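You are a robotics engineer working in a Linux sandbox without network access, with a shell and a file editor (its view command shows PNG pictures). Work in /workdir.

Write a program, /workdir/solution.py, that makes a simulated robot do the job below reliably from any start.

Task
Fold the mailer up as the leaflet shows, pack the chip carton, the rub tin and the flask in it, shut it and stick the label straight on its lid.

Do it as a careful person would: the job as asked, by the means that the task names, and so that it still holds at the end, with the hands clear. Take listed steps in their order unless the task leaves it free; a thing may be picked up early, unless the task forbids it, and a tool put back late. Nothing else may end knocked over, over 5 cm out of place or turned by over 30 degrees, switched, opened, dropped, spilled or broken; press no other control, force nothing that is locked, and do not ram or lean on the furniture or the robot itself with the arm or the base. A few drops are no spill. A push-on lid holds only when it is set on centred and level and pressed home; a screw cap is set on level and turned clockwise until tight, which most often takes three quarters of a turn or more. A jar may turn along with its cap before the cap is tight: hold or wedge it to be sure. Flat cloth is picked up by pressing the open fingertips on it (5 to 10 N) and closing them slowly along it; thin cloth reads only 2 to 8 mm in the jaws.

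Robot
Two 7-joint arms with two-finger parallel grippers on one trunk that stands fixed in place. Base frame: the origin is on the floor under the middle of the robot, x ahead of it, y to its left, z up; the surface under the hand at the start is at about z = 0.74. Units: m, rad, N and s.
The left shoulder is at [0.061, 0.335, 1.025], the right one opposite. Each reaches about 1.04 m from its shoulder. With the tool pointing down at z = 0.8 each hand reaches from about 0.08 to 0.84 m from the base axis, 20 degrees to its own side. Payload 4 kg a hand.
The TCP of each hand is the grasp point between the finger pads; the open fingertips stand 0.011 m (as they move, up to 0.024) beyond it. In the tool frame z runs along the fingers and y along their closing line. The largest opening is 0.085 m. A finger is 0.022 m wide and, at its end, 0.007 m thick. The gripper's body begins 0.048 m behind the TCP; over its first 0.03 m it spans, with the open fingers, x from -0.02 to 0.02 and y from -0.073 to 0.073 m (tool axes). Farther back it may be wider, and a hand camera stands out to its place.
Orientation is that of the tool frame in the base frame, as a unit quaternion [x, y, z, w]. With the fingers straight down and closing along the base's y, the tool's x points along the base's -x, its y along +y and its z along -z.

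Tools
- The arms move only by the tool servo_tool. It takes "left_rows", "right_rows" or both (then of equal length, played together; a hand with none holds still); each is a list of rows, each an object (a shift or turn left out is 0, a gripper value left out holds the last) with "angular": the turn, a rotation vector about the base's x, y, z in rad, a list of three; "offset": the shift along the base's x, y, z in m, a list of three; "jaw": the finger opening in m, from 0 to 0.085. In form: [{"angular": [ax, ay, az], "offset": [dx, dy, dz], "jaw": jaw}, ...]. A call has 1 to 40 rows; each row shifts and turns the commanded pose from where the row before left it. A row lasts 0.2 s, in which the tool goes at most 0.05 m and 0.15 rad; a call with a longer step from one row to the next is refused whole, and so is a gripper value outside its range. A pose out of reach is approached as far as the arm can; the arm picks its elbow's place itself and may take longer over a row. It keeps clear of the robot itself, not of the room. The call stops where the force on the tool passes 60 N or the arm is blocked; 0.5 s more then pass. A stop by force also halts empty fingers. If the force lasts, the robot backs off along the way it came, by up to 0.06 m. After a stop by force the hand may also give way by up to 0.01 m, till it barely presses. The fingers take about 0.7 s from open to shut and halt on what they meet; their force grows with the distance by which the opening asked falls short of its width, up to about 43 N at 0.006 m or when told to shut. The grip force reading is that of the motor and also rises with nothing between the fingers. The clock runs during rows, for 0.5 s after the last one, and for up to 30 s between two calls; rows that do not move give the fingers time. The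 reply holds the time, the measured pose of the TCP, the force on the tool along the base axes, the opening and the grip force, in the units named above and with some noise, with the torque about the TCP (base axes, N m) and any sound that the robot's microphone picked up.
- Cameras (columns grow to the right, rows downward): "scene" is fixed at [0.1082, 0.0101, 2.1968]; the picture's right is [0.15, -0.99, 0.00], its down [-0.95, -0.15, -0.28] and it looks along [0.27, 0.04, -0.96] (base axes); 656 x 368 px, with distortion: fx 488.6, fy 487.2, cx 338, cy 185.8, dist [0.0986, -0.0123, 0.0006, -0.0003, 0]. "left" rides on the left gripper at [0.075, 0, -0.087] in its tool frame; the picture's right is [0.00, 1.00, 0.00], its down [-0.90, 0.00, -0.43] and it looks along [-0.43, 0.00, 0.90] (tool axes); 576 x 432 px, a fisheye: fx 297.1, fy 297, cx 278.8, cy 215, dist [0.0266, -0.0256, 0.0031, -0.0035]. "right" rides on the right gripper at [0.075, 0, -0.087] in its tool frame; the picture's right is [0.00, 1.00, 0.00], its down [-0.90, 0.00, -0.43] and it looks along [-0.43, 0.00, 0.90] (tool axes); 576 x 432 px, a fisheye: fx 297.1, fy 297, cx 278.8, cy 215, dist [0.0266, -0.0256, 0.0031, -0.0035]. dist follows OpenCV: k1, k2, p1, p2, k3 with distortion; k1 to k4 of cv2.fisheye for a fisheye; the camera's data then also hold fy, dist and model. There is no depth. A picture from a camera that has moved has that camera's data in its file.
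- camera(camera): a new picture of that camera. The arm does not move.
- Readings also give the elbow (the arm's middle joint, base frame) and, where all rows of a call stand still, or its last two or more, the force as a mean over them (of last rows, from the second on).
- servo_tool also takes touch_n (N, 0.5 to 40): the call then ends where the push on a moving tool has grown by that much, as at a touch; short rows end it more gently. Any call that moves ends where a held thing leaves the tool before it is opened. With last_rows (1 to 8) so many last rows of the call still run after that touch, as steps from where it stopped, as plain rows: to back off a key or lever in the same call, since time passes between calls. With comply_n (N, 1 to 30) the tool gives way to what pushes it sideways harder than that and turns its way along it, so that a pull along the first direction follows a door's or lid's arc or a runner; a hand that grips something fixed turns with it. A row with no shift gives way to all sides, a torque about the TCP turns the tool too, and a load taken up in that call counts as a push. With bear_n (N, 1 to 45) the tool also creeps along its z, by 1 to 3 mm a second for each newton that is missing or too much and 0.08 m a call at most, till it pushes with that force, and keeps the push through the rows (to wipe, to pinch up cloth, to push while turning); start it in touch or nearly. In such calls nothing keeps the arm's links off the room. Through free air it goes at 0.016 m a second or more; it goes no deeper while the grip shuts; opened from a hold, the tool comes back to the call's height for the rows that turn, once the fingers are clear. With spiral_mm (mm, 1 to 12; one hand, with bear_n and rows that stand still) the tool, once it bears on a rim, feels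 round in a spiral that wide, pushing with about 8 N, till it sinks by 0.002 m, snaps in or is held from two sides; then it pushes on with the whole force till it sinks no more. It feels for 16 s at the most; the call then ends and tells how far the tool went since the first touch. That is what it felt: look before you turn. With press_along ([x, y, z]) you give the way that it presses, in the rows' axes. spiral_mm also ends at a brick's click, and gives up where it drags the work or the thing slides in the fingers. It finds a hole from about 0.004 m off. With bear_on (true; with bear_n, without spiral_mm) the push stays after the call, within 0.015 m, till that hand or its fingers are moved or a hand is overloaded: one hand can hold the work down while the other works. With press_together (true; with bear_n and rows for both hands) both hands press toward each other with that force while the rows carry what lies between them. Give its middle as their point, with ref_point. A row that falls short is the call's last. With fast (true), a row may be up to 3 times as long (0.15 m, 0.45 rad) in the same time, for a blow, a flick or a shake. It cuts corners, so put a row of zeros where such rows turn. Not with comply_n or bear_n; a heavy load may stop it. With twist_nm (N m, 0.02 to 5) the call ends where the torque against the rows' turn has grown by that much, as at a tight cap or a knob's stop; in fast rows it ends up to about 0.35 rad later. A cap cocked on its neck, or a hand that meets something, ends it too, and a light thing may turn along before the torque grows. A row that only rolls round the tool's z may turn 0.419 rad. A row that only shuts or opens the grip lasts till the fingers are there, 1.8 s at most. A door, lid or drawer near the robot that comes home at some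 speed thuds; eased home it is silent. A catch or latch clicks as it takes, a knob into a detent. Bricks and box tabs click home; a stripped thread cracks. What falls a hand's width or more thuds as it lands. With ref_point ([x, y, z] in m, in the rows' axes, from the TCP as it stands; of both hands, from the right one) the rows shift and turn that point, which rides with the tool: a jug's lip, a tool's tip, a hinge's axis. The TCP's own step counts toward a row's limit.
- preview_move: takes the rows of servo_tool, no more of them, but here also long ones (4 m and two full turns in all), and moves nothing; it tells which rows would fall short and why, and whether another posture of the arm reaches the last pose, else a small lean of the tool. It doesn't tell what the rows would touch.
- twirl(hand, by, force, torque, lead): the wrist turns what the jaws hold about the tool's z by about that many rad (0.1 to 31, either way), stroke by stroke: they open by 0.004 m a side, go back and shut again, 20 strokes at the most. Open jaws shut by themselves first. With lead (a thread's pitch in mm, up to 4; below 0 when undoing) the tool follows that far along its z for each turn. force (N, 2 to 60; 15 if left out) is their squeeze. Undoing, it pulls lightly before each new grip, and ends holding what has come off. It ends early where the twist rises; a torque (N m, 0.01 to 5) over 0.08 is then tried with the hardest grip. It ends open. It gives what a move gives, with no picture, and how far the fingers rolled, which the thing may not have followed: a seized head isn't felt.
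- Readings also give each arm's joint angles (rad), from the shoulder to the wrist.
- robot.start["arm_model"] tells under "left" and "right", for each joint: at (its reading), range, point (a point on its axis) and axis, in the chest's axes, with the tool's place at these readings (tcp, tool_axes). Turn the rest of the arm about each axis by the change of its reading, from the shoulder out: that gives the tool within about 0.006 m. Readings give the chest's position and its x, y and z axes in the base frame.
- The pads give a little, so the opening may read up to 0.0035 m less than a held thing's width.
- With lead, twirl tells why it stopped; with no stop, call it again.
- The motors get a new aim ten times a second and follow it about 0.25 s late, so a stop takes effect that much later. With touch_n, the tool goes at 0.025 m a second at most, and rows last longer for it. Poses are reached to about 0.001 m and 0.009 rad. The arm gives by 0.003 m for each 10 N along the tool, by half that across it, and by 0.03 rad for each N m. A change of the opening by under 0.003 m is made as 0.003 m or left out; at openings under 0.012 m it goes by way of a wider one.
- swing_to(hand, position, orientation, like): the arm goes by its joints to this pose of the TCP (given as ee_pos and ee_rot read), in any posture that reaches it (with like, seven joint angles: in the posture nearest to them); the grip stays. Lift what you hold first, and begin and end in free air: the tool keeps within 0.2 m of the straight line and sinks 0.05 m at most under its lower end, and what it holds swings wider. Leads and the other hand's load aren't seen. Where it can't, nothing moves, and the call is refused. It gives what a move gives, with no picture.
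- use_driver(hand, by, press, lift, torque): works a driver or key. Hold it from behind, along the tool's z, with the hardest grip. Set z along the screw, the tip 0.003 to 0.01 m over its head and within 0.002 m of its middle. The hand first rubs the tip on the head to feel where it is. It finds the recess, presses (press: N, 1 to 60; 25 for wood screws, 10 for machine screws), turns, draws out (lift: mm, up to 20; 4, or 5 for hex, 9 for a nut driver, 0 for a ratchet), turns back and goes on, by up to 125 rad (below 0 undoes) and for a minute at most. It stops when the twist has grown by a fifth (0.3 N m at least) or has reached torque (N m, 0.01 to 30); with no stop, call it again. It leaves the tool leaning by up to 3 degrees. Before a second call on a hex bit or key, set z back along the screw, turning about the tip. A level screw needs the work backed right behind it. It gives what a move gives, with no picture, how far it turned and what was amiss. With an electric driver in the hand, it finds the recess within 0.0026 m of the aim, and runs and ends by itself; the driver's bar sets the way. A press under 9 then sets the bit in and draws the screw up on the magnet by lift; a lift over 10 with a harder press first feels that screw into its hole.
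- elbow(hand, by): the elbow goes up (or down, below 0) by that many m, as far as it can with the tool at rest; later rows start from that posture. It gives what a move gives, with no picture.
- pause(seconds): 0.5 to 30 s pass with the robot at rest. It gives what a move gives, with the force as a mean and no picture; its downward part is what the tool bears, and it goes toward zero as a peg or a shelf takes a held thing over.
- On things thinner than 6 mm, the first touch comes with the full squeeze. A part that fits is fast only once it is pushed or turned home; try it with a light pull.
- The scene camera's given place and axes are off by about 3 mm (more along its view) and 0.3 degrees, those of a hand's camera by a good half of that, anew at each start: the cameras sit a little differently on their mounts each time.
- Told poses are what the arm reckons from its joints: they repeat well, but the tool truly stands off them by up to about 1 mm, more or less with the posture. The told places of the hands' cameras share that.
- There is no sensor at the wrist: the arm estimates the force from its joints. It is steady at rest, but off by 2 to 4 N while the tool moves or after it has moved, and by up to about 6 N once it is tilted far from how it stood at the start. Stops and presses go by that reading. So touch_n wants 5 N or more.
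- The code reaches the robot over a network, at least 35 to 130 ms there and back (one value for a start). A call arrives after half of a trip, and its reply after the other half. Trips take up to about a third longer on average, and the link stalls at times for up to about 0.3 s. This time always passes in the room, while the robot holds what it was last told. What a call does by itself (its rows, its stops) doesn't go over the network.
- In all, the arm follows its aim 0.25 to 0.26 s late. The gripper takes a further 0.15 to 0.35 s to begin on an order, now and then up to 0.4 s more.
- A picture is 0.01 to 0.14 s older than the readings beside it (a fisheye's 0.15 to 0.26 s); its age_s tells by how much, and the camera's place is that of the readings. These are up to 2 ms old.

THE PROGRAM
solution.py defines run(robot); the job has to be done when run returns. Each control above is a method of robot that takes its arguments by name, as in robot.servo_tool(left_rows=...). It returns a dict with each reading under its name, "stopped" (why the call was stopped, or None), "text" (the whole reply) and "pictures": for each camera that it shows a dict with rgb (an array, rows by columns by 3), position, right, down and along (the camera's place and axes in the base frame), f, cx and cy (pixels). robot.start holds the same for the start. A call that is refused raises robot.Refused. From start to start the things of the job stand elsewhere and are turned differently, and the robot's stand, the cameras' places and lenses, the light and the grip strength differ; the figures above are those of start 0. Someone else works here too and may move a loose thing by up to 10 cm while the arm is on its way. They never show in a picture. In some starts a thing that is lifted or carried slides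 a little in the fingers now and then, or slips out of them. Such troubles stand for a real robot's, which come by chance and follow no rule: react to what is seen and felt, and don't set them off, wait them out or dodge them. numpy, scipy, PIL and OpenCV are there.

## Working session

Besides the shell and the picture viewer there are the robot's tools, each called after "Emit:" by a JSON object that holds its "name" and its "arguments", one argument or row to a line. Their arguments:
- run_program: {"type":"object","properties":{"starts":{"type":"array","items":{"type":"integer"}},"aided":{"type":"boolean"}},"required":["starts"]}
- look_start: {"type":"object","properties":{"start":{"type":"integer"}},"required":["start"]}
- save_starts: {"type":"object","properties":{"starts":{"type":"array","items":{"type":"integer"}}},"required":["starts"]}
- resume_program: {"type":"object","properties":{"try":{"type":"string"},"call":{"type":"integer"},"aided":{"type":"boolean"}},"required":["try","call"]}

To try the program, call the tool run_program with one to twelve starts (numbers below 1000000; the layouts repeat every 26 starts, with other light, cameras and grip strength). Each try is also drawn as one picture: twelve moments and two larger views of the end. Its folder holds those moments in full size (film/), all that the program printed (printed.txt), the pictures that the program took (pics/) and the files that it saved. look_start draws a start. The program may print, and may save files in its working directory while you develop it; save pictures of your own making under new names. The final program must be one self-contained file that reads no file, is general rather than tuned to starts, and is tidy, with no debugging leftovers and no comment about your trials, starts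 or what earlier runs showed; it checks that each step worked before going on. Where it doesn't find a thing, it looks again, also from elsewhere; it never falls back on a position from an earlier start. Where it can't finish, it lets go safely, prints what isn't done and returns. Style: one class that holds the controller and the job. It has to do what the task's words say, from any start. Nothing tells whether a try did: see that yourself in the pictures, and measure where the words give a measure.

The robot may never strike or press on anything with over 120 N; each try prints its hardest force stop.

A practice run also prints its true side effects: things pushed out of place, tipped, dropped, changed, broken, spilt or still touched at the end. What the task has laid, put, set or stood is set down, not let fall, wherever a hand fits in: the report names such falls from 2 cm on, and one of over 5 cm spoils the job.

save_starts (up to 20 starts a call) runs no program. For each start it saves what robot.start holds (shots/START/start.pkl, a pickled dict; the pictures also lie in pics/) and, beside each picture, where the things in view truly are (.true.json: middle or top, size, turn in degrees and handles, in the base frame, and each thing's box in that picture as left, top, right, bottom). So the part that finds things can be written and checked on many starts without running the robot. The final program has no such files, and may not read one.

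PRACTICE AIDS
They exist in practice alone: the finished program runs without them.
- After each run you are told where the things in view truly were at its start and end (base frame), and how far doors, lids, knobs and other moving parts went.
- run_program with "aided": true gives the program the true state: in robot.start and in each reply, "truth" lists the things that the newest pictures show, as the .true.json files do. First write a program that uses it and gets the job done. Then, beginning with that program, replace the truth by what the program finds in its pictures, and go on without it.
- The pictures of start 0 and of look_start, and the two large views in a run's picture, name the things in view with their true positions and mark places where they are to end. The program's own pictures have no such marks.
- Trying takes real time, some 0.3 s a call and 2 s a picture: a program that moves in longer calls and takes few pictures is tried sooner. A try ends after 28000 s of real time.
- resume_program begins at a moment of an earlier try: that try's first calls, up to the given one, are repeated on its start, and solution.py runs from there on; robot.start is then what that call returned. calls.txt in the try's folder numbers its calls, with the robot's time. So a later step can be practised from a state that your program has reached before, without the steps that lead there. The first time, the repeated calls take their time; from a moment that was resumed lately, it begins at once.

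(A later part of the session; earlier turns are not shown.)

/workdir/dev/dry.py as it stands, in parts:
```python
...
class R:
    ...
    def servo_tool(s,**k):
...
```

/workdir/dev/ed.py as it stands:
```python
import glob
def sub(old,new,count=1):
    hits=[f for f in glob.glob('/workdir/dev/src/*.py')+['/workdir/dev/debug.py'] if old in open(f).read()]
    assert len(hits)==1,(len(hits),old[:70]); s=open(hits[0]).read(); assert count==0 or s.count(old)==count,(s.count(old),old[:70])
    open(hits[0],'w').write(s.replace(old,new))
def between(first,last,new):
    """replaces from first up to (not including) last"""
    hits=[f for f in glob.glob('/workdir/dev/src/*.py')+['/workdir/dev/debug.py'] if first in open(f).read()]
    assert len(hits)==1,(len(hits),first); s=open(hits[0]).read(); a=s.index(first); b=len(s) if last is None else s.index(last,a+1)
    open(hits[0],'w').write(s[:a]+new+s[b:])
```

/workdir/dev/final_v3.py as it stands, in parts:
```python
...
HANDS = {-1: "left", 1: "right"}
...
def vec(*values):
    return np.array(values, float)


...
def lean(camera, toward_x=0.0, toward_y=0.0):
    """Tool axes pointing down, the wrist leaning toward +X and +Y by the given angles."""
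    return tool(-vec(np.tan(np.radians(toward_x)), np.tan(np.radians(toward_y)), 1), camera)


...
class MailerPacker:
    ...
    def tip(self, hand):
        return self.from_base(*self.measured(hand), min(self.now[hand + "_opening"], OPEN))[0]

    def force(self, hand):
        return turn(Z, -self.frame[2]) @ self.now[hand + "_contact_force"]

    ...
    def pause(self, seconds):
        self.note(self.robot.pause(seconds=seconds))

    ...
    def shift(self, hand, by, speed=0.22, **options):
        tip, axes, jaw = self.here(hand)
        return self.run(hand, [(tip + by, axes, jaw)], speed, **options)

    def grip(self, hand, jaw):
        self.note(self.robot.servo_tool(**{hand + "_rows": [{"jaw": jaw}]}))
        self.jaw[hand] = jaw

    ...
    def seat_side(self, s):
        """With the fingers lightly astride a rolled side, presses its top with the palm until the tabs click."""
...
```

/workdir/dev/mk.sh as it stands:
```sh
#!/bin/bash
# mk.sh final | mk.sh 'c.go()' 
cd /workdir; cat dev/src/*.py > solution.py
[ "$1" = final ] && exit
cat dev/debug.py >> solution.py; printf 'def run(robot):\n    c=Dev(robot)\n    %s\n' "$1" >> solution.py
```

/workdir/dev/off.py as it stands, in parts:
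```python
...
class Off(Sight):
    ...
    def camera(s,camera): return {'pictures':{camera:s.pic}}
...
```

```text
truly, at the start (base frame, m): mailer middle [0.435, 0.029, 0.741], turned -86.0 degrees; chip carton middle [0.531, 0.374, 0.748], turned 33.0 degrees; mailer inside top [0.439, 0.03, 0.743], turned -86.0 degrees; rub tin middle [0.609, 0.51, 0.748], turned 135.0 degrees; flask middle [0.698, 0.334, 0.748], turned 78.0 degrees; label middle [0.462, -0.363, 0.815], turned -58.0 degrees; mailer right back ear middle [0.537, -0.085, 0.741], turned to 0.0 degrees (shut 90.0, open 0.0); mailer right outer wall middle [0.445, -0.104, 0.741], turned to -0.0 degrees (shut 90.0, open 0.0); mailer right wall top middle [0.448, -0.143, 0.741], turned to 0.0 degrees (shut 90.0, open 0.0); mailer right inner wall middle [0.451, -0.181, 0.741], turned to 0.0 degrees (shut 90.0, open 0.0); mailer right lid wing middle [0.63, -0.07, 0.741], turned to 0.0 degrees (shut 90.0, open 0.0); mailer back wall middle [0.529, 0.037, 0.741], turned to -0.0 degrees (shut 90.0, open 0.0); mailer right front ear middle [0.351, -0.099, 0.741], turned to -0.0 degrees (shut 90.0, open 0.0); mailer lid middle [0.622, 0.044, 0.741], turned to -0.0 degrees (shut 90.0, open 0.0); label feeder middle [0.492, -0.344, 0.777], turned -58.0 degrees; mailer left inner wall middle [0.419, 0.24, 0.741], turned to 0.0 degrees (shut 90.0, open 0.0)
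truly, at the end (base frame, m): label middle [0.533, 0.074, 0.812], turned -92.0 degrees; label feeder middle [0.492, -0.344, 0.777], turned -58.0 degrees; mailer right wall top middle [0.53, 0.004, 0.812], turned to 91.5 degrees (shut 90.0, open 0.0); mailer left wall top middle [0.534, 0.195, 0.812], turned to 92.5 degrees (shut 90.0, open 0.0); mailer right outer wall middle [0.53, 0.001, 0.777], turned to 89.6 degrees (shut 90.0, open 0.0); mailer left outer wall middle [0.534, 0.198, 0.777], turned to 89.6 degrees (shut 90.0, open 0.0); mailer right inner wall middle [0.53, 0.008, 0.777], turned to 87.9 degrees (shut 90.0, open 0.0); mailer right lid wing middle [0.532, 0.016, 0.784], turned to 97.9 degrees (shut 90.0, open 0.0); mailer left inner wall middle [0.534, 0.191, 0.777], turned to 86.9 degrees (shut 90.0, open 0.0); mailer left lid wing middle [0.535, 0.184, 0.784], turned to 96.3 degrees (shut 90.0, open 0.0); mailer lid middle [0.532, 0.099, 0.81], turned to 91.5 degrees (shut 90.0, open 0.0); mailer front wall middle [0.472, 0.101, 0.777], turned to 89.4 degrees (shut 90.0, open 0.0); mailer tuck flap middle [0.475, 0.101, 0.776], turned to 88.1 degrees (shut 90.0, open 0.0); mailer back wall middle [0.59, 0.098, 0.777], turned to 90.8 degrees (shut 90.0, open 0.0)
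truly, parts that move: mailer right back ear turns from 90 (shut) to 0 (open) degrees: 0 at the start, -69.1 to 151 on the way, 89.5 at the end; mailer right outer wall turns from 90 (shut) to 0 (open) degrees: -0 at the start, -0.5 to 90.3 on the way, 89.6 at the end; mailer right wall top turns from 90 (shut) to 0 (open) degrees: 0 at the start, -0.9 to 99.1 on the way, 91.5 at the end; mailer right inner wall turns from 90 (shut) to 0 (open) degrees: 0 at the start, 0 to 110.2 on the way, 87.9 at the end; mailer right lid wing turns from 90 (shut) to 0 (open) degrees: 0 at the start, 0 to 168.6 on the way, 97.9 at the end; mailer back wall turns from 90 (shut) to 0 (open) degrees: -0 at the start, -0 to 160.2 on the way, 90.8 at the end; mailer right front ear turns from 90 (shut) to 0 (open) degrees: -0 at the start, -62.7 to 152.3 on the way, 89.5 at the end; mailer lid turns from 90 (shut) to 0 (open) degrees: -0 at the start, -0.4 to 91.5 on the way, 91.5 at the end

start 616: the program ran to its end; ended at 1184 s after 552 calls; force stops 0; side effects: none; picture: runs/086_start616/film.png
truly, at the start (base frame, m): mailer middle [0.491, -0.014, 0.741], turned -154.0 degrees; chip carton middle [0.57, 0.257, 0.748], turned -34.0 degrees; mailer inside top [0.492, -0.018, 0.743], turned -154.0 degrees; rub tin middle [0.361, 0.38, 0.748], turned 68.0 degrees; flask middle [0.703, 0.245, 0.748], turned 133.0 degrees; label middle [0.439, -0.359, 0.815], turned -82.0 degrees; mailer right back ear middle [0.423, -0.151, 0.741], turned to 0.0 degrees (shut 90.0, open 0.0); mailer right outer wall middle [0.37, -0.073, 0.741], turned to -0.0 degrees (shut 90.0, open 0.0); mailer back wall middle [0.532, -0.099, 0.741], turned to -0.0 degrees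 (shut 90.0, open 0.0); mailer right wall top middle [0.335, -0.09, 0.741], turned to -0.0 degrees (shut 90.0, open 0.0); mailer right lid wing middle [0.471, -0.233, 0.741], turned to 0.0 degrees (shut 90.0, open 0.0); mailer right inner wall middle [0.301, -0.107, 0.741], turned to -0.0 degrees (shut 90.0, open 0.0); mailer lid middle [0.573, -0.183, 0.741], turned to -0.0 degrees (shut 90.0, open 0.0); mailer left front ear middle [0.559, 0.123, 0.741], turned to -0.0 degrees (shut 90.0, open 0.0); mailer right front ear middle [0.341, 0.016, 0.741], turned to -0.0 degrees (shut 90.0, open 0.0); label feeder middle [0.473, -0.354, 0.777], turned -82.0 degrees
truly, at the end (base frame, m): label middle [0.532, 0.074, 0.812], turned -90.0 degrees; label feeder middle [0.473, -0.354, 0.777], turned -82.0 degrees; mailer right wall top middle [0.531, 0.005, 0.812], turned to 92.2 degrees (shut 90.0, open 0.0); mailer left wall top middle [0.531, 0.196, 0.813], turned to 89.5 degrees (shut 90.0, open 0.0); mailer right outer wall middle [0.531, 0.002, 0.777], turned to 89.6 degrees (shut 90.0, open 0.0); mailer left outer wall middle [0.531, 0.199, 0.777], turned to 89.6 degrees (shut 90.0, open 0.0); mailer right inner wall middle [0.531, 0.009, 0.777], turned to 87.2 degrees (shut 90.0, open 0.0); mailer left inner wall middle [0.531, 0.192, 0.778], turned to 89.9 degrees (shut 90.0, open 0.0); mailer right lid wing middle [0.532, 0.016, 0.784], turned to 95.3 degrees (shut 90.0, open 0.0); mailer left lid wing middle [0.533, 0.185, 0.784], turned to 95.9 degrees (shut 90.0, open 0.0); mailer lid middle [0.532, 0.1, 0.81], turned to 91.5 degrees (shut 90.0, open 0.0); mailer front wall middle [0.472, 0.101, 0.777], turned to 89.4 degrees (shut 90.0, open 0.0); mailer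 tuck flap middle [0.475, 0.101, 0.776], turned to 88.1 degrees (shut 90.0, open 0.0); mailer back wall middle [0.59, 0.1, 0.777], turned to 90.8 degrees (shut 90.0, open 0.0); leaflet middle [0.916, -0.038, 0.873], turned -90.0 degrees
truly, parts that move: mailer right back ear turns from 90 (shut) to 0 (open) degrees: 0 at the start, -65.4 to 151.3 on the way, 89.5 at the end; mailer right outer wall turns from 90 (shut) to 0 (open) degrees: -0 at the start, -0.2 to 90.3 on the way, 89.6 at the end; mailer back wall turns from 90 (shut) to 0 (open) degrees: -0 at the start, -0 to 159.2 on the way, 90.8 at the end; mailer right wall top turns from 90 (shut) to 0 (open) degrees: -0 at the start, -0.8 to 99.3 on the way, 92.2 at the end; mailer right lid wing turns from 90 (shut) to 0 (open) degrees: 0 at the start, 0 to 164 on the way, 95.3 at the end; mailer right inner wall turns from 90 (shut) to 0 (open) degrees: -0 at the start, -0 to 107.1 on the way, 87.2 at the end; mailer lid turns from 90 (shut) to 0 (open) degrees: -0 at the start, -1.1 to 91.5 on the way, 91.5 at the end; mailer left front ear turns from 90 (shut) to 0 (open) degrees: -0 at the start, -70.7 to 154.4 on the way, 89.5 at the end

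start 617: the program ran to its end; ended at 1259 s after 595 calls; force stops 0; side effects: none; picture: runs/086_start617/film.png
truly, at the start (base frame, m): mailer middle [0.505, -0.181, 0.741], turned 64.0 degrees; chip carton middle [0.424, 0.209, 0.748], turned -95.0 degrees; mailer inside top [0.501, -0.179, 0.743], turned 64.0 degrees; rub tin middle [0.333, 0.291, 0.748], turned -93.0 degrees; flask middle [0.526, 0.316, 0.748], turned 84.0 degrees; label middle [0.335, -0.494, 0.815], turned -77.0 degrees; mailer left outer wall middle [0.446, -0.301, 0.741], turned to -0.0 degrees (shut 90.0, open 0.0); mailer left wall top middle [0.429, -0.336, 0.741], turned to 0.0 degrees (shut 90.0, open 0.0); mailer right inner wall middle [0.598, 0.009, 0.741], turned to 0.0 degrees (shut 90.0, open 0.0); mailer left front ear middle [0.535, -0.331, 0.741], turned to -0.0 degrees (shut 90.0, open 0.0); mailer left inner wall middle [0.412, -0.37, 0.741], turned to 0.0 degrees (shut 90.0, open 0.0); mailer left back ear middle [0.368, -0.249, 0.741], turned to 0.0 degrees (shut 90.0, open 0.0); mailer right wall top middle [0.581, -0.025, 0.741], turned to 0.0 degrees (shut 90.0, open 0.0); mailer right back ear middle [0.475, -0.031, 0.741], turned to 0.0 degrees (shut 90.0, open 0.0); mailer right lid wing middle [0.387, 0.004, 0.741], turned to 0.0 degrees (shut 90.0, open 0.0); mailer front wall middle [0.59, -0.222, 0.741], turned to 0.0 degrees (shut 90.0, open 0.0)
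truly, at the end (base frame, m): mailer middle [0.527, 0.1, 0.741], turned -90.0 degrees; label middle [0.528, 0.075, 0.812], turned -91.0 degrees; mailer left wall top middle [0.527, 0.195, 0.812], turned to 90.7 degrees (shut 90.0, open 0.0); mailer right wall top middle [0.526, 0.005, 0.812], turned to 92.4 degrees (shut 90.0, open 0.0); mailer left outer wall middle [0.527, 0.199, 0.777], turned to 89.6 degrees (shut 90.0, open 0.0); mailer right outer wall middle [0.526, 0.002, 0.777], turned to 89.6 degrees (shut 90.0, open 0.0); mailer left inner wall middle [0.527, 0.192, 0.777], turned to 88.7 degrees (shut 90.0, open 0.0); mailer left lid wing middle [0.529, 0.185, 0.784], turned to 95.3 degrees (shut 90.0, open 0.0); mailer right inner wall middle [0.526, 0.009, 0.777], turned to 87.0 degrees (shut 90.0, open 0.0); mailer right lid wing middle [0.528, 0.016, 0.784], turned to 97.0 degrees (shut 90.0, open 0.0); leaflet middle [0.799, -0.179, 0.873], turned -106.0 degrees; mailer lid middle [0.527, 0.1, 0.81], turned to 91.5 degrees (shut 90.0, open 0.0); mailer front wall middle [0.467, 0.1, 0.777], turned to 89.4 degrees (shut 90.0, open 0.0); mailer tuck flap middle [0.47, 0.1, 0.776], turned to 88.1 degrees (shut 90.0, open 0.0); mailer back wall middle [0.585, 0.1, 0.777], turned to 90.8 degrees (shut 90.0, open 0.0); label feeder middle [0.369, -0.486, 0.777], turned -77.0 degrees
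truly, parts that move: mailer left outer wall turns from 90 (shut) to 0 (open) degrees: -0 at the start, -0 to 90.3 on the way, 89.6 at the end; mailer left wall top turns from 90 (shut) to 0 (open) degrees: 0 at the start, 0 to 92.5 on the way, 90.7 at the end; mailer right inner wall turns from 90 (shut) to 0 (open) degrees: 0 at the start, 0 to 111.2 on the way, 87 at the end; mailer left front ear turns from 90 (shut) to 0 (open) degrees: -0 at the start, -66.7 to 152 on the way, 89.5 at the end; mailer left inner wall turns from 90 (shut) to 0 (open) degrees: 0 at the start, 0 to 109.8 on the way, 88.7 at the end; mailer left back ear turns from 90 (shut) to 0 (open) degrees: 0 at the start, -68.5 to 146.8 on the way, 89.5 at the end; mailer right wall top turns from 90 (shut) to 0 (open) degrees: 0 at the start, -0.9 to 98.9 on the way, 92.4 at the end; mailer right back ear turns from 90 (shut) to 0 (open) degrees: 0 at the start, -68.5 to 151.2 on the way, 89.5 at the end

start 620: the program ran to its end; ended at 1087 s after 517 calls; force stops 0; side effects: none; picture: runs/086_start620/film.png
truly, at the start (base frame, m): mailer middle [0.435, 0.08, 0.741], turned -69.0 degrees; chip carton middle [0.465, 0.398, 0.748], turned -160.0 degrees; mailer inside top [0.439, 0.081, 0.743], turned -69.0 degrees; rub tin middle [0.362, 0.528, 0.748], turned -98.0 degrees; flask middle [0.65, 0.38, 0.748], turned -18.0 degrees; label middle [0.619, -0.288, 0.815], turned -129.0 degrees; mailer right front ear middle [0.391, -0.067, 0.741], turned to -0.0 degrees (shut 90.0, open 0.0); mailer front wall middle [0.347, 0.047, 0.741], turned to 0.0 degrees (shut 90.0, open 0.0); mailer right outer wall middle [0.482, -0.045, 0.741], turned to -0.0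 degrees (shut 90.0, open 0.0); mailer right wall top middle [0.496, -0.082, 0.741], turned to 0.0 degrees (shut 90.0, open 0.0); mailer right inner wall middle [0.51, -0.118, 0.741], turned to 0.0 degrees (shut 90.0, open 0.0); mailer right back ear middle [0.565, -0.001, 0.741], turned to 0.0 degrees (shut 90.0, open 0.0); mailer left front ear middle [0.305, 0.161, 0.741], turned to -0.0 degrees (shut 90.0, open 0.0); mailer back wall middle [0.524, 0.113, 0.741], turned to -0.0 degrees (shut 90.0, open 0.0); mailer left outer wall middle [0.388, 0.205, 0.741], turned to -0.0 degrees (shut 90.0, open 0.0); mailer left wall top middle [0.374, 0.242, 0.741], turned to 0.0 degrees (shut 90.0, open 0.0)
truly, at the end (base frame, m): label middle [0.541, 0.075, 0.812], turned -90.0 degrees; mailer right wall top middle [0.539, 0.007, 0.812], turned to 91.3 degrees (shut 90.0, open 0.0); mailer left wall top middle [0.542, 0.197, 0.813], turned to 79.1 degrees (shut 90.0, open 0.0); label feeder middle [0.647, -0.31, 0.777], turned -129.0 degrees; mailer right outer wall middle [0.539, 0.003, 0.777], turned to 89.6 degrees (shut 90.0, open 0.0); mailer left outer wall middle [0.542, 0.2, 0.777], turned to 89.7 degrees (shut 90.0, open 0.0); mailer left inner wall middle [0.542, 0.193, 0.779], turned to 100.2 degrees (shut 90.0, open 0.0); mailer right inner wall middle [0.539, 0.01, 0.777], turned to 88.2 degrees (shut 90.0, open 0.0); mailer right lid wing middle [0.541, 0.017, 0.784], turned to 94.4 degrees (shut 90.0, open 0.0); mailer lid middle [0.541, 0.102, 0.81], turned to 91.5 degrees (shut 90.0, open 0.0); mailer front wall middle [0.481, 0.103, 0.777], turned to 89.4 degrees (shut 90.0, open 0.0); mailer tuck flap middle [0.484, 0.103, 0.776], turned to 88.1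 degrees (shut 90.0, open 0.0); mailer back wall middle [0.599, 0.101, 0.777], turned to 90.8 degrees (shut 90.0, open 0.0)
truly, parts that move: mailer right front ear turns from 90 (shut) to 0 (open) degrees: -0 at the start, -68.2 to 151.8 on the way, 89.5 at the end; mailer front wall turns from 90 (shut) to 0 (open) degrees: 0 at the start, 0 to 160.4 on the way, 89.4 at the end; mailer right outer wall turns from 90 (shut) to 0 (open) degrees: -0 at the start, -1.9 to 90.3 on the way, 89.6 at the end; mailer right wall top turns from 90 (shut) to 0 (open) degrees: 0 at the start, -0.8 to 98.8 on the way, 91.3 at the end; mailer right inner wall turns from 90 (shut) to 0 (open) degrees: 0 at the start, 0 to 112.9 on the way, 88.2 at the end; mailer right back ear turns from 90 (shut) to 0 (open) degrees: 0 at the start, -68.3 to 148.4 on the way, 89.5 at the end; mailer left front ear turns from 90 (shut) to 0 (open) degrees: -0 at the start, -68.2 to 152.5 on the way, 89.5 at the end; mailer back wall turns from 90 (shut) to 0 (open) degrees: -0 at the start, -0 to 159.9 on the way, 90.8 at the end

start 623: the program ran to its end; ended at 1273 s after 607 calls; force stops 0; side effects: none; picture: runs/086_start623/film.png
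truly, at the start (base frame, m): mailer middle [0.513, -0.008, 0.741], turned -115.0 degrees; chip carton middle [0.76, 0.327, 0.748], turned 36.0 degrees; mailer inside top [0.517, -0.01, 0.743], turned -115.0 degrees; rub tin middle [0.513, 0.253, 0.748], turned -140.0 degrees; flask middle [0.734, 0.181, 0.748], turned 92.0 degrees; label middle [0.664, -0.4, 0.815], turned -60.0 degrees; mailer right inner wall middle [0.425, -0.2, 0.741], turned to 0.0 degrees (shut 90.0, open 0.0); mailer right wall top middle [0.441, -0.165, 0.741], turned to 0.0 degrees (shut 90.0, open 0.0); mailer right back ear middle [0.547, -0.157, 0.741], turned to 0.0 degrees (shut 90.0, open 0.0); mailer right outer wall middle [0.457, -0.13, 0.741], turned to -0.0 degrees (shut 90.0, open 0.0); mailer right lid wing middle [0.636, -0.189, 0.741], turned to 0.0 degrees (shut 90.0, open 0.0); mailer right front ear middle [0.378, -0.079, 0.741], turned to -0.0 degrees (shut 90.0, open 0.0); mailer back wall middle [0.599, -0.047, 0.741], turned to -0.0 degrees (shut 90.0, open 0.0); label feeder middle [0.695, -0.383, 0.777], turned -60.0 degrees; mailer lid middle [0.684, -0.086, 0.741], turned to -0.0 degrees (shut 90.0, open 0.0); mailer front wall middle [0.428, 0.031, 0.741], turned to 0.0 degrees (shut 90.0, open 0.0)
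truly, at the end (base frame, m): label middle [0.534, 0.075, 0.812], turned -91.0 degrees; mailer left wall top middle [0.535, 0.196, 0.812], turned to 90.8 degrees (shut 90.0, open 0.0); mailer right wall top middle [0.53, 0.005, 0.812], turned to 91.7 degrees (shut 90.0, open 0.0); mailer left outer wall middle [0.535, 0.199, 0.777], turned to 89.6 degrees (shut 90.0, open 0.0); mailer right outer wall middle [0.53, 0.002, 0.777], turned to 89.6 degrees (shut 90.0, open 0.0); mailer left inner wall middle [0.535, 0.192, 0.777], turned to 88.6 degrees (shut 90.0, open 0.0); mailer left lid wing middle [0.536, 0.185, 0.784], turned to 95.5 degrees (shut 90.0, open 0.0); mailer right inner wall middle [0.53, 0.009, 0.777], turned to 87.7 degrees (shut 90.0, open 0.0); mailer right lid wing middle [0.532, 0.016, 0.784], turned to 95.8 degrees (shut 90.0, open 0.0); label feeder middle [0.695, -0.383, 0.777], turned -60.0 degrees; mailer lid middle [0.533, 0.1, 0.81], turned to 91.5 degrees (shut 90.0, open 0.0); mailer front wall middle [0.473, 0.102, 0.777], turned to 89.4 degrees (shut 90.0, open 0.0); mailer tuck flap middle [0.476, 0.102, 0.776], turned to 88.1 degrees (shut 90.0, open 0.0); mailer back wall middle [0.591, 0.099, 0.777], turned to 90.8 degrees (shut 90.0, open 0.0)
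truly, parts that move: mailer right inner wall turns from 90 (shut) to 0 (open) degrees: 0 at the start, 0 to 110.4 on the way, 87.7 at the end; mailer right wall top turns from 90 (shut) to 0 (open) degrees: 0 at the start, -0.9 to 98.6 on the way, 91.7 at the end; mailer right back ear turns from 90 (shut) to 0 (open) degrees: 0 at the start, -66.2 to 149.8 on the way, 89.5 at the end; mailer right outer wall turns from 90 (shut) to 0 (open) degrees: -0 at the start, -0.8 to 90.3 on the way, 89.6 at the end; mailer right lid wing turns from 90 (shut) to 0 (open) degrees: 0 at the start, 0 to 165.1 on the way, 95.8 at the end; mailer right front ear turns from 90 (shut) to 0 (open) degrees: -0 at the start, -69.3 to 154.1 on the way, 89.5 at the end; mailer back wall turns from 90 (shut) to 0 (open) degrees: -0 at the start, -0 to 158.8 on the way, 90.8 at the end; mailer lid turns from 90 (shut) to 0 (open) degrees: -0 at the start, -1 to 91.5 on the way, 91.5 at the end
Trying to pack the rub tin: stopped in row 8 (left hand): the held thing left the tool; the commanded pose is now the measured one

start 634: the program ran to its end; ended at 1119 s after 513 calls; force stops 0; side effects: none; picture: runs/086_start634/film.png
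truly, at the start (base frame, m): mailer middle [0.454, 0.074, 0.741], turned -116.0 degrees; chip carton middle [0.509, 0.464, 0.748], turned 92.0 degrees; mailer inside top [0.458, 0.073, 0.743], turned -116.0 degrees; rub tin middle [0.403, 0.466, 0.748], turned 129.0 degrees; flask middle [0.606, 0.438, 0.748], turned -115.0 degrees; label middle [0.504, -0.267, 0.815], turned -84.0 degrees; mailer right outer wall middle [0.395, -0.046, 0.741], turned to -0.0 degrees (shut 90.0, open 0.0); mailer right front ear middle [0.317, 0.007, 0.741], turned to -0.0 degrees (shut 90.0, open 0.0); mailer right wall top middle [0.378, -0.081, 0.741], turned to 0.0 degrees (shut 90.0, open 0.0); mailer front wall middle [0.37, 0.116, 0.741], turned to 0.0 degrees (shut 90.0, open 0.0); mailer right inner wall middle [0.361, -0.115, 0.741], turned to 0.0 degrees (shut 90.0, open 0.0); mailer right back ear middle [0.484, -0.076, 0.741], turned to 0.0 degrees (shut 90.0, open 0.0); mailer back wall middle [0.539, 0.032, 0.741], turned to -0.0 degrees (shut 90.0, open 0.0); mailer left front ear middle [0.425, 0.224, 0.741], turned to -0.0 degrees (shut 90.0, open 0.0); mailer right lid wing middle [0.572, -0.111, 0.741], turned to 0.0 degrees (shut 90.0, open 0.0); mailer left outer wall middle [0.514, 0.194, 0.741], turned to -0.0 degrees (shut 90.0, open 0.0)
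truly, at the end (base frame, m): mailer middle [0.529, 0.102, 0.741], turned -90.0 degrees; label middle [0.529, 0.075, 0.812], turned -90.0 degrees; label feeder middle [0.539, -0.263, 0.777], turned -84.0 degrees; mailer right wall top middle [0.529, 0.007, 0.812], turned to 92.0 degrees (shut 90.0, open 0.0); mailer left wall top middle [0.529, 0.197, 0.812], turned to 91.5 degrees (shut 90.0, open 0.0); mailer right outer wall middle [0.529, 0.004, 0.777], turned to 89.6 degrees (shut 90.0, open 0.0); mailer left outer wall middle [0.529, 0.201, 0.777], turned to 89.6 degrees (shut 90.0, open 0.0); mailer right inner wall middle [0.529, 0.011, 0.777], turned to 87.4 degrees (shut 90.0, open 0.0); mailer right lid wing middle [0.531, 0.019, 0.784], turned to 97.3 degrees (shut 90.0, open 0.0); mailer left inner wall middle [0.529, 0.194, 0.777], turned to 87.9 degrees (shut 90.0, open 0.0); mailer left lid wing middle [0.531, 0.186, 0.784], turned to 95.9 degrees (shut 90.0, open 0.0); mailer lid middle [0.53, 0.102, 0.81], turned to 91.5 degrees (shut 90.0, open 0.0); mailer front wall middle [0.47, 0.102, 0.777], turned to 89.4 degrees (shut 90.0, open 0.0); mailer tuck flap middle [0.473, 0.102, 0.776], turned to 88.1 degrees (shut 90.0, open 0.0); mailer back wall middle [0.588, 0.102, 0.777], turned to 90.8 degrees (shut 90.0, open 0.0)
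truly, parts that move: mailer right outer wall turns from 90 (shut) to 0 (open) degrees: -0 at the start, -0.7 to 90.3 on the way, 89.6 at the end; mailer right front ear turns from 90 (shut) to 0 (open) degrees: -0 at the start, -68.5 to 149.6 on the way, 89.5 at the end; mailer right wall top turns from 90 (shut) to 0 (open) degrees: 0 at the start, -0.9 to 98.4 on the way, 92 at the end; mailer front wall turns from 90 (shut) to 0 (open) degrees: 0 at the start, 0 to 160.5 on the way, 89.4 at the end; mailer right inner wall turns from 90 (shut) to 0 (open) degrees: 0 at the start, 0 to 110 on the way, 87.4 at the end; mailer right back ear turns from 90 (shut) to 0 (open) degrees: 0 at the start, -68 to 152 on the way, 89.5 at the end; mailer back wall turns from 90 (shut) to 0 (open) degrees: -0 at the start, -0 to 159.9 on the way, 90.8 at the end; mailer left front ear turns from 90 (shut) to 0 (open) degrees: -0 at the start, -68.5 to 152.4 on the way, 89.5 at the end
```

View /workdir/runs/086_start620/film.png

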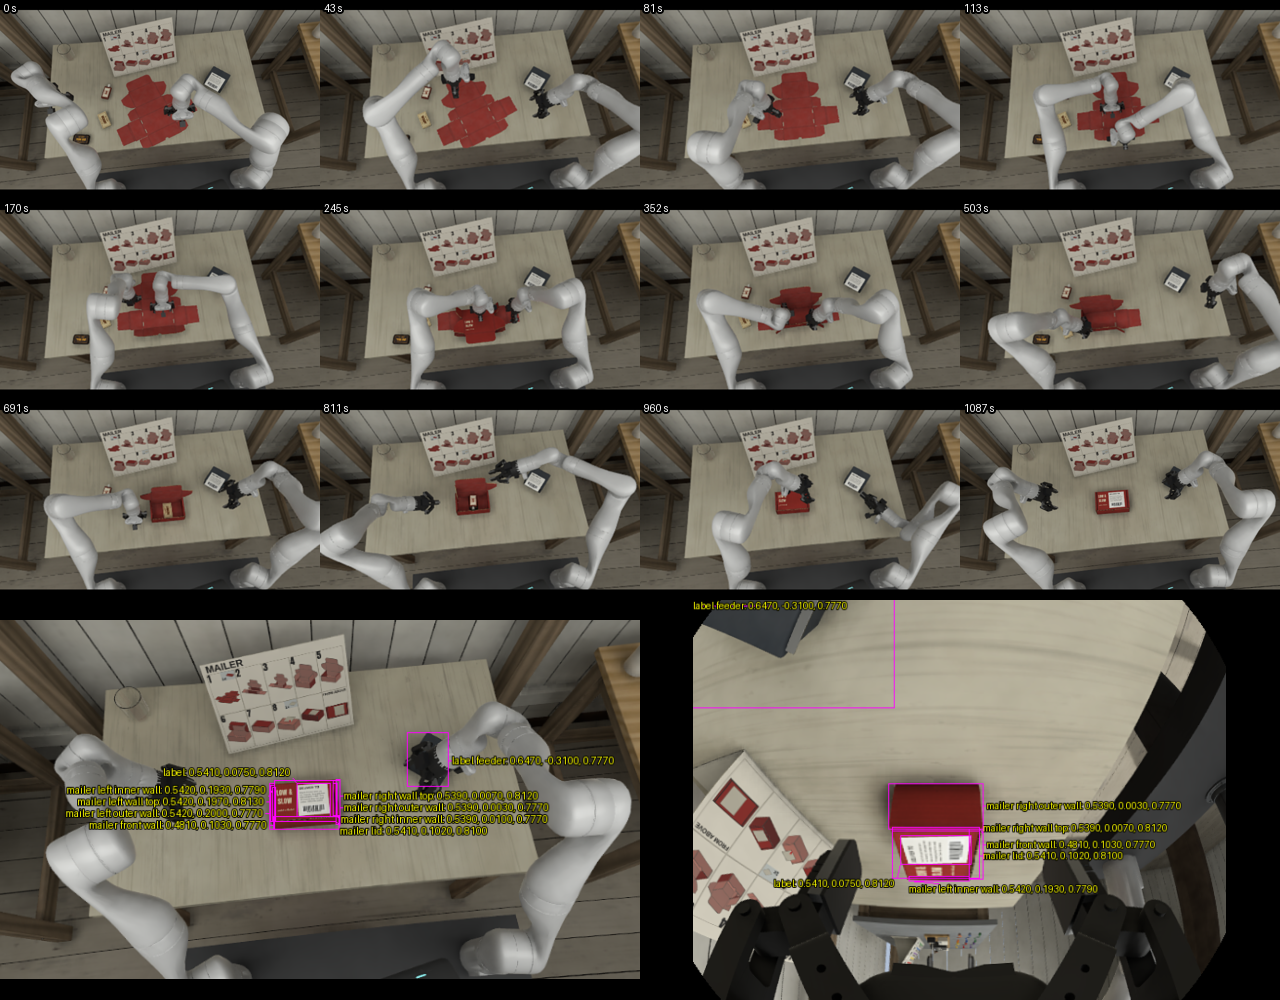

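```bash
cd /workdir/runs; for s in 620 609; do python - <<E
L=[l.split() for l in open('086_start$s/calls.txt')]
P=[i for i,l in enumerate(L[:-1]) if l[3]=='pause' and L[i+1][3]!='camera']
print(' | '.join('%s %.1f'%(L[i][0],float(L[i][1])-float(L[i-1][1])) for i in P))
for i in P:
    if 1.3<float(L[i][1])-float(L[i-1][1])<1.8 and i>170: print(L[i][0],[round(float(L[k][1])-float(L[k-1][1]),1) for k in range(i-14,i+4)])
E
done
```

```text
88 2.6 | 109 1.5 | 117 2.5 | 135 1.6 | 139 1.6 | 144 2.6 | 169 4.5 | 174 4.5 | 203 4.6 | 212 1.6 | 242 4.6 | 247 4.6 | 278 1.6 | 399 4.5 | 418 4.5 | 442 5.5
212 [0.7, 0.8, 0.7, 0.8, 0.7, 4.6, 1.1, 1.0, 1.3, 1.3, 0.8, 0.7, 0.8, 0.7, 1.6, 0.9, 1.2, 1.1]
278 [2.4, 2.1, 1.6, 1.1, 1.4, 1.2, 1.5, 0.8, 0.8, 0.7, 0.8, 0.7, 0.8, 0.7, 1.6, 1.3, 1.2, 1.1]
131 2.6 | 152 1.6 | 161 2.6 | 179 1.6 | 187 2.5 | 212 4.6 | 217 4.6 | 246 1.6 | 275 4.5 | 280 4.6 | 311 1.5 | 432 4.5 | 451 4.6 | 476 5.6
179 [2.1, 5.6, 1.1, 0.0, 1.1, 0.1, 9.3, 1.7, 1.1, 0.1, 1.0, 0.8, 6.1, 5.2, 1.6, 0.9, 1.0, 1.0]
246 [3.0, 2.6, 2.9, 2.1, 2.1, 1.6, 1.5, 1.2, 0.7, 0.8, 0.8, 0.7, 0.8, 0.8, 1.6, 1.1, 1.0, 1.2]
311 [2.4, 2.4, 2.0, 1.1, 1.4, 1.0, 0.8, 0.7, 0.8, 0.8, 0.7, 1.4, 1.6, 0.8, 1.5, 1.4, 1.1, 1.2]
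```

```bash
cat > /workdir/solution.py <<'E'
import numpy as np
def show(robot, r, tag):
    t = {t["name"]: t.get("now") for t in robot.camera(camera="left").get("truth", [])}
    print(tag, np.round(r["left_ee_pos"],4).tolist(), np.round(r["left_contact_force"]).tolist(), r["left_opening"], t.get("mailer left wall top"), t.get("mailer left inner wall"), t.get("mailer left outer wall"), r["stopped"])
def run(robot):
    show(robot, robot.start, "start")
    show(robot, robot.servo_tool(left_rows=[{"offset":[0,0,0.004]}]*3), "up")
    show(robot, robot.servo_tool(left_rows=[{"jaw":0.014}]), "open")
    for i in range(9):
        r = robot.servo_tool(left_rows=[{"offset":[0,0,-0.003]}])
        show(robot, r, "down")
        if r["left_contact_force"][2] > 42: break
    show(robot, robot.servo_tool(left_rows=[{"offset":[0,0,0.004]}]*7), "up")
E
```

```text
(no output)
```

Emit:
{"name": "resume_program", "arguments": {
  "try": "086_start620",
  "call": 212,
  "aided": true
}}

```text
start 620: the program ran to its end; ended at 455 s after 23 calls; force stops 0; side effects: wm box front is still touched; wm box left side is still touched; picture: runs/087_start620/film.png
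truly, at the start (base frame, m): mailer middle [0.435, 0.08, 0.741], turned -69.0 degrees; chip carton middle [0.465, 0.398, 0.748], turned -160.0 degrees; mailer inside top [0.439, 0.081, 0.743], turned -69.0 degrees; rub tin middle [0.362, 0.528, 0.748], turned -98.0 degrees; flask middle [0.65, 0.38, 0.748], turned -18.0 degrees; label middle [0.619, -0.288, 0.815], turned -129.0 degrees; mailer right front ear middle [0.391, -0.067, 0.741], turned to -0.0 degrees (shut 90.0, open 0.0); mailer front wall middle [0.347, 0.047, 0.741], turned to 0.0 degrees (shut 90.0, open 0.0); mailer right outer wall middle [0.482, -0.045, 0.741], turned to -0.0 degrees (shut 90.0, open 0.0); mailer right wall top middle [0.496, -0.082, 0.741], turned to 0.0 degrees (shut 90.0, open 0.0); mailer right inner wall middle [0.51, -0.118, 0.741], turned to 0.0 degrees (shut 90.0, open 0.0); mailer right back ear middle [0.565, -0.001, 0.741], turned to 0.0 degrees (shut 90.0, open 0.0); mailer left front ear middle [0.305, 0.161, 0.741], turned to -0.0 degrees (shut 90.0, open 0.0); mailer back wall middle [0.524, 0.113, 0.741], turned to -0.0 degrees (shut 90.0, open 0.0); mailer left outer wall middle [0.388, 0.205, 0.741], turned to -0.0 degrees (shut 90.0, open 0.0); mailer left wall top middle [0.374, 0.242, 0.741], turned to 0.0 degrees (shut 90.0, open 0.0)
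truly, at the end (base frame, m): mailer middle [0.454, 0.075, 0.743], turned -88.0 degrees; chip carton middle [0.403, 0.386, 0.748], turned -161.0 degrees; mailer inside top [0.458, 0.075, 0.744], turned -88.0 degrees; rub tin middle [0.362, 0.528, 0.748], turned -98.0 degrees; flask middle [0.65, 0.38, 0.748], turned -18.0 degrees; label middle [0.619, -0.288, 0.815], turned -129.0 degrees; mailer left back ear middle [0.483, 0.171, 0.778], turned to 89.5 degrees (shut 90.0, open 0.0); mailer left inner wall middle [0.45, 0.166, 0.778], turned to 86.5 degrees (shut 90.0, open 0.0); mailer left outer wall middle [0.449, 0.173, 0.778], turned to 89.6 degrees (shut 90.0, open 0.0); mailer left wall top middle [0.449, 0.17, 0.814], turned to 92.9 degrees (shut 90.0, open 0.0); mailer left front ear middle [0.417, 0.169, 0.777], turned to 89.5 degrees (shut 90.0, open 0.0); mailer front wall middle [0.394, 0.073, 0.777], turned to 89.0 degrees (shut 90.0, open 0.0); mailer right front ear middle [0.384, -0.045, 0.775], turned to -32.6 degrees (shut 90.0, open 0.0); mailer back wall middle [0.513, 0.077, 0.779], turned to 88.2 degrees (shut 90.0, open 0.0); mailer left lid wing middle [0.51, 0.19, 0.872], turned to 1.1 degrees (shut 90.0, open 0.0); mailer right outer wall middle [0.459, -0.059, 0.743], turned to 0.2 degrees (shut 90.0, open 0.0)
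truly, parts that move: mailer right front ear turns from 90 (shut) to 0 (open) degrees: -0 at the start, -68.2 to -0 on the way, -32.6 at the end; mailer front wall turns from 90 (shut) to 0 (open) degrees: 0 at the start, 0 to 160.4 on the way, 89 at the end; mailer right outer wall turns from 90 (shut) to 0 (open) degrees: -0 at the start, -1.9 to 0.3 on the way, 0.2 at the end; mailer right wall top turns from 90 (shut) to 0 (open) degrees: 0 at the start, -0.8 to 0.2 on the way, -0.5 at the end; mailer right inner wall turns from 90 (shut) to 0 (open) degrees: 0 at the start, 0 to 1.2 on the way, 0.6 at the end; mailer right back ear turns from 90 (shut) to 0 (open) degrees: 0 at the start, -68.3 to 0.2 on the way, -33.1 at the end; mailer left front ear turns from 90 (shut) to 0 (open) degrees: -0 at the start, -68.2 to 152.5 on the way, 89.5 at the end; mailer back wall turns from 90 (shut) to 0 (open) degrees: -0 at the start, -0 to 159.9 on the way, 88.2 at the end
start [0.4698, 0.1695, 0.778] [-6.0, 4.0, 33.0] 0.0095 80.4 100.0 90.3 None
up [0.47, 0.1697, 0.7781] [1.0, 2.0, 5.0] 0.0095 80.4 100.0 90.0 None
open [0.4702, 0.1704, 0.778] [2.0, 1.0, -1.0] 0.0145 79.6 99.7 89.7 None
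down [0.4705, 0.1682, 0.7743] [3.0, 0.0, 5.0] 0.0145 79.6 99.7 89.9 None
down [0.4704, 0.168, 0.7739] [2.0, 1.0, 12.0] 0.0145 79.6 99.7 90.0 None
down [0.4705, 0.1679, 0.7736] [1.0, 1.0, 16.0] 0.0147 81.1 98.2 90.1 None
down [0.4705, 0.1677, 0.7731] [-0.0, 3.0, 22.0] 0.0147 86.1 94.3 90.1 None
down [0.4704, 0.1676, 0.7727] [-2.0, 3.0, 27.0] 0.0147 88.6 91.8 90.2 None
down [0.4705, 0.1676, 0.7723] [-3.0, 3.0, 34.0] 0.0147 91.9 88.4 90.2 None
down [0.4705, 0.1674, 0.7723] [-4.0, 4.0, 41.0] 0.0152 93.9 86.4 90.3 None
down [0.4705, 0.1672, 0.7722] [-6.0, 6.0, 48.0] 0.0152 94.0 86.3 90.3 None
up [0.4701, 0.1686, 0.7794] [1.0, 1.0, -1.0] 0.0145 92.9 86.5 89.6 None
```

```bash
cd /workdir/dev; python - <<'E'
from ed import *
between('''    def seat_side(self, s):
''','''        self.grip(hand, 0.025)
        self.shift(hand, 0.09 * Z)
''','''    def seat_side(self, s):
        """With the fingers lightly astride a rolled side, presses its top with the palm until the tabs click.

        A last press with the fingers loose takes the tabs fully home.
        """
        def push(jaw):
            self.grip(hand, 0.016)
            self.run(hand, [(vec(s * 0.094, 0.028, z), axes, 0.016) for z in (0.023, 0.018)], 0.04)
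            self.grip(hand, jaw)
            for _ in range(16):
                lack = (33 if "click" in self.sounds else 42) - self.force(hand)[2]
                if lack < 0:
                    break
                self.shift(hand, -min(0.004, 0.002 + lack / 4000) * Z, 0.02)
            self.pause(1 if "click" in self.sounds else 4)
            self.run(hand, [(self.tip(hand) + 0.002 * Z, axes, jaw)], 0.04)

        hand, axes = HANDS[s], lean(-Y, 0, -22)
        for jaw in (0.0095, 0.0085, 0.0075, 0.0065):
            if "click" not in self.sounds:
                push(jaw)
        if "click" in self.sounds:
            push(0.016)
''')
E
./mk.sh final; cd ..; cp solution.py dev/final_v4.py; python -c "import ast,sys; ast.parse(open('solution.py').read())"; awk 'length>120' solution.py | wc -l; diff dev/final_v3.py solution.py
```

```text
0
1517,1519c1517,1521
<         """With the fingers lightly astride a rolled side, presses its top with the palm until the tabs click."""
<         hand, axes = HANDS[s], lean(-Y, 0, -22)
<         for jaw in (0.0095, 0.0085, 0.0075, 0.0065):
---
>         """With the fingers lightly astride a rolled side, presses its top with the palm until the tabs click.
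> 
>         A last press with the fingers loose takes the tabs fully home.
>         """
>         def push(jaw):
1530,1531c1532,1538
<             if "click" in self.sounds:
<                 break
---
> 
>         hand, axes = HANDS[s], lean(-Y, 0, -22)
>         for jaw in (0.0095, 0.0085, 0.0075, 0.0065):
>             if "click" not in self.sounds:
>                 push(jaw)
>         if "click" in self.sounds:
>             push(0.016)
```

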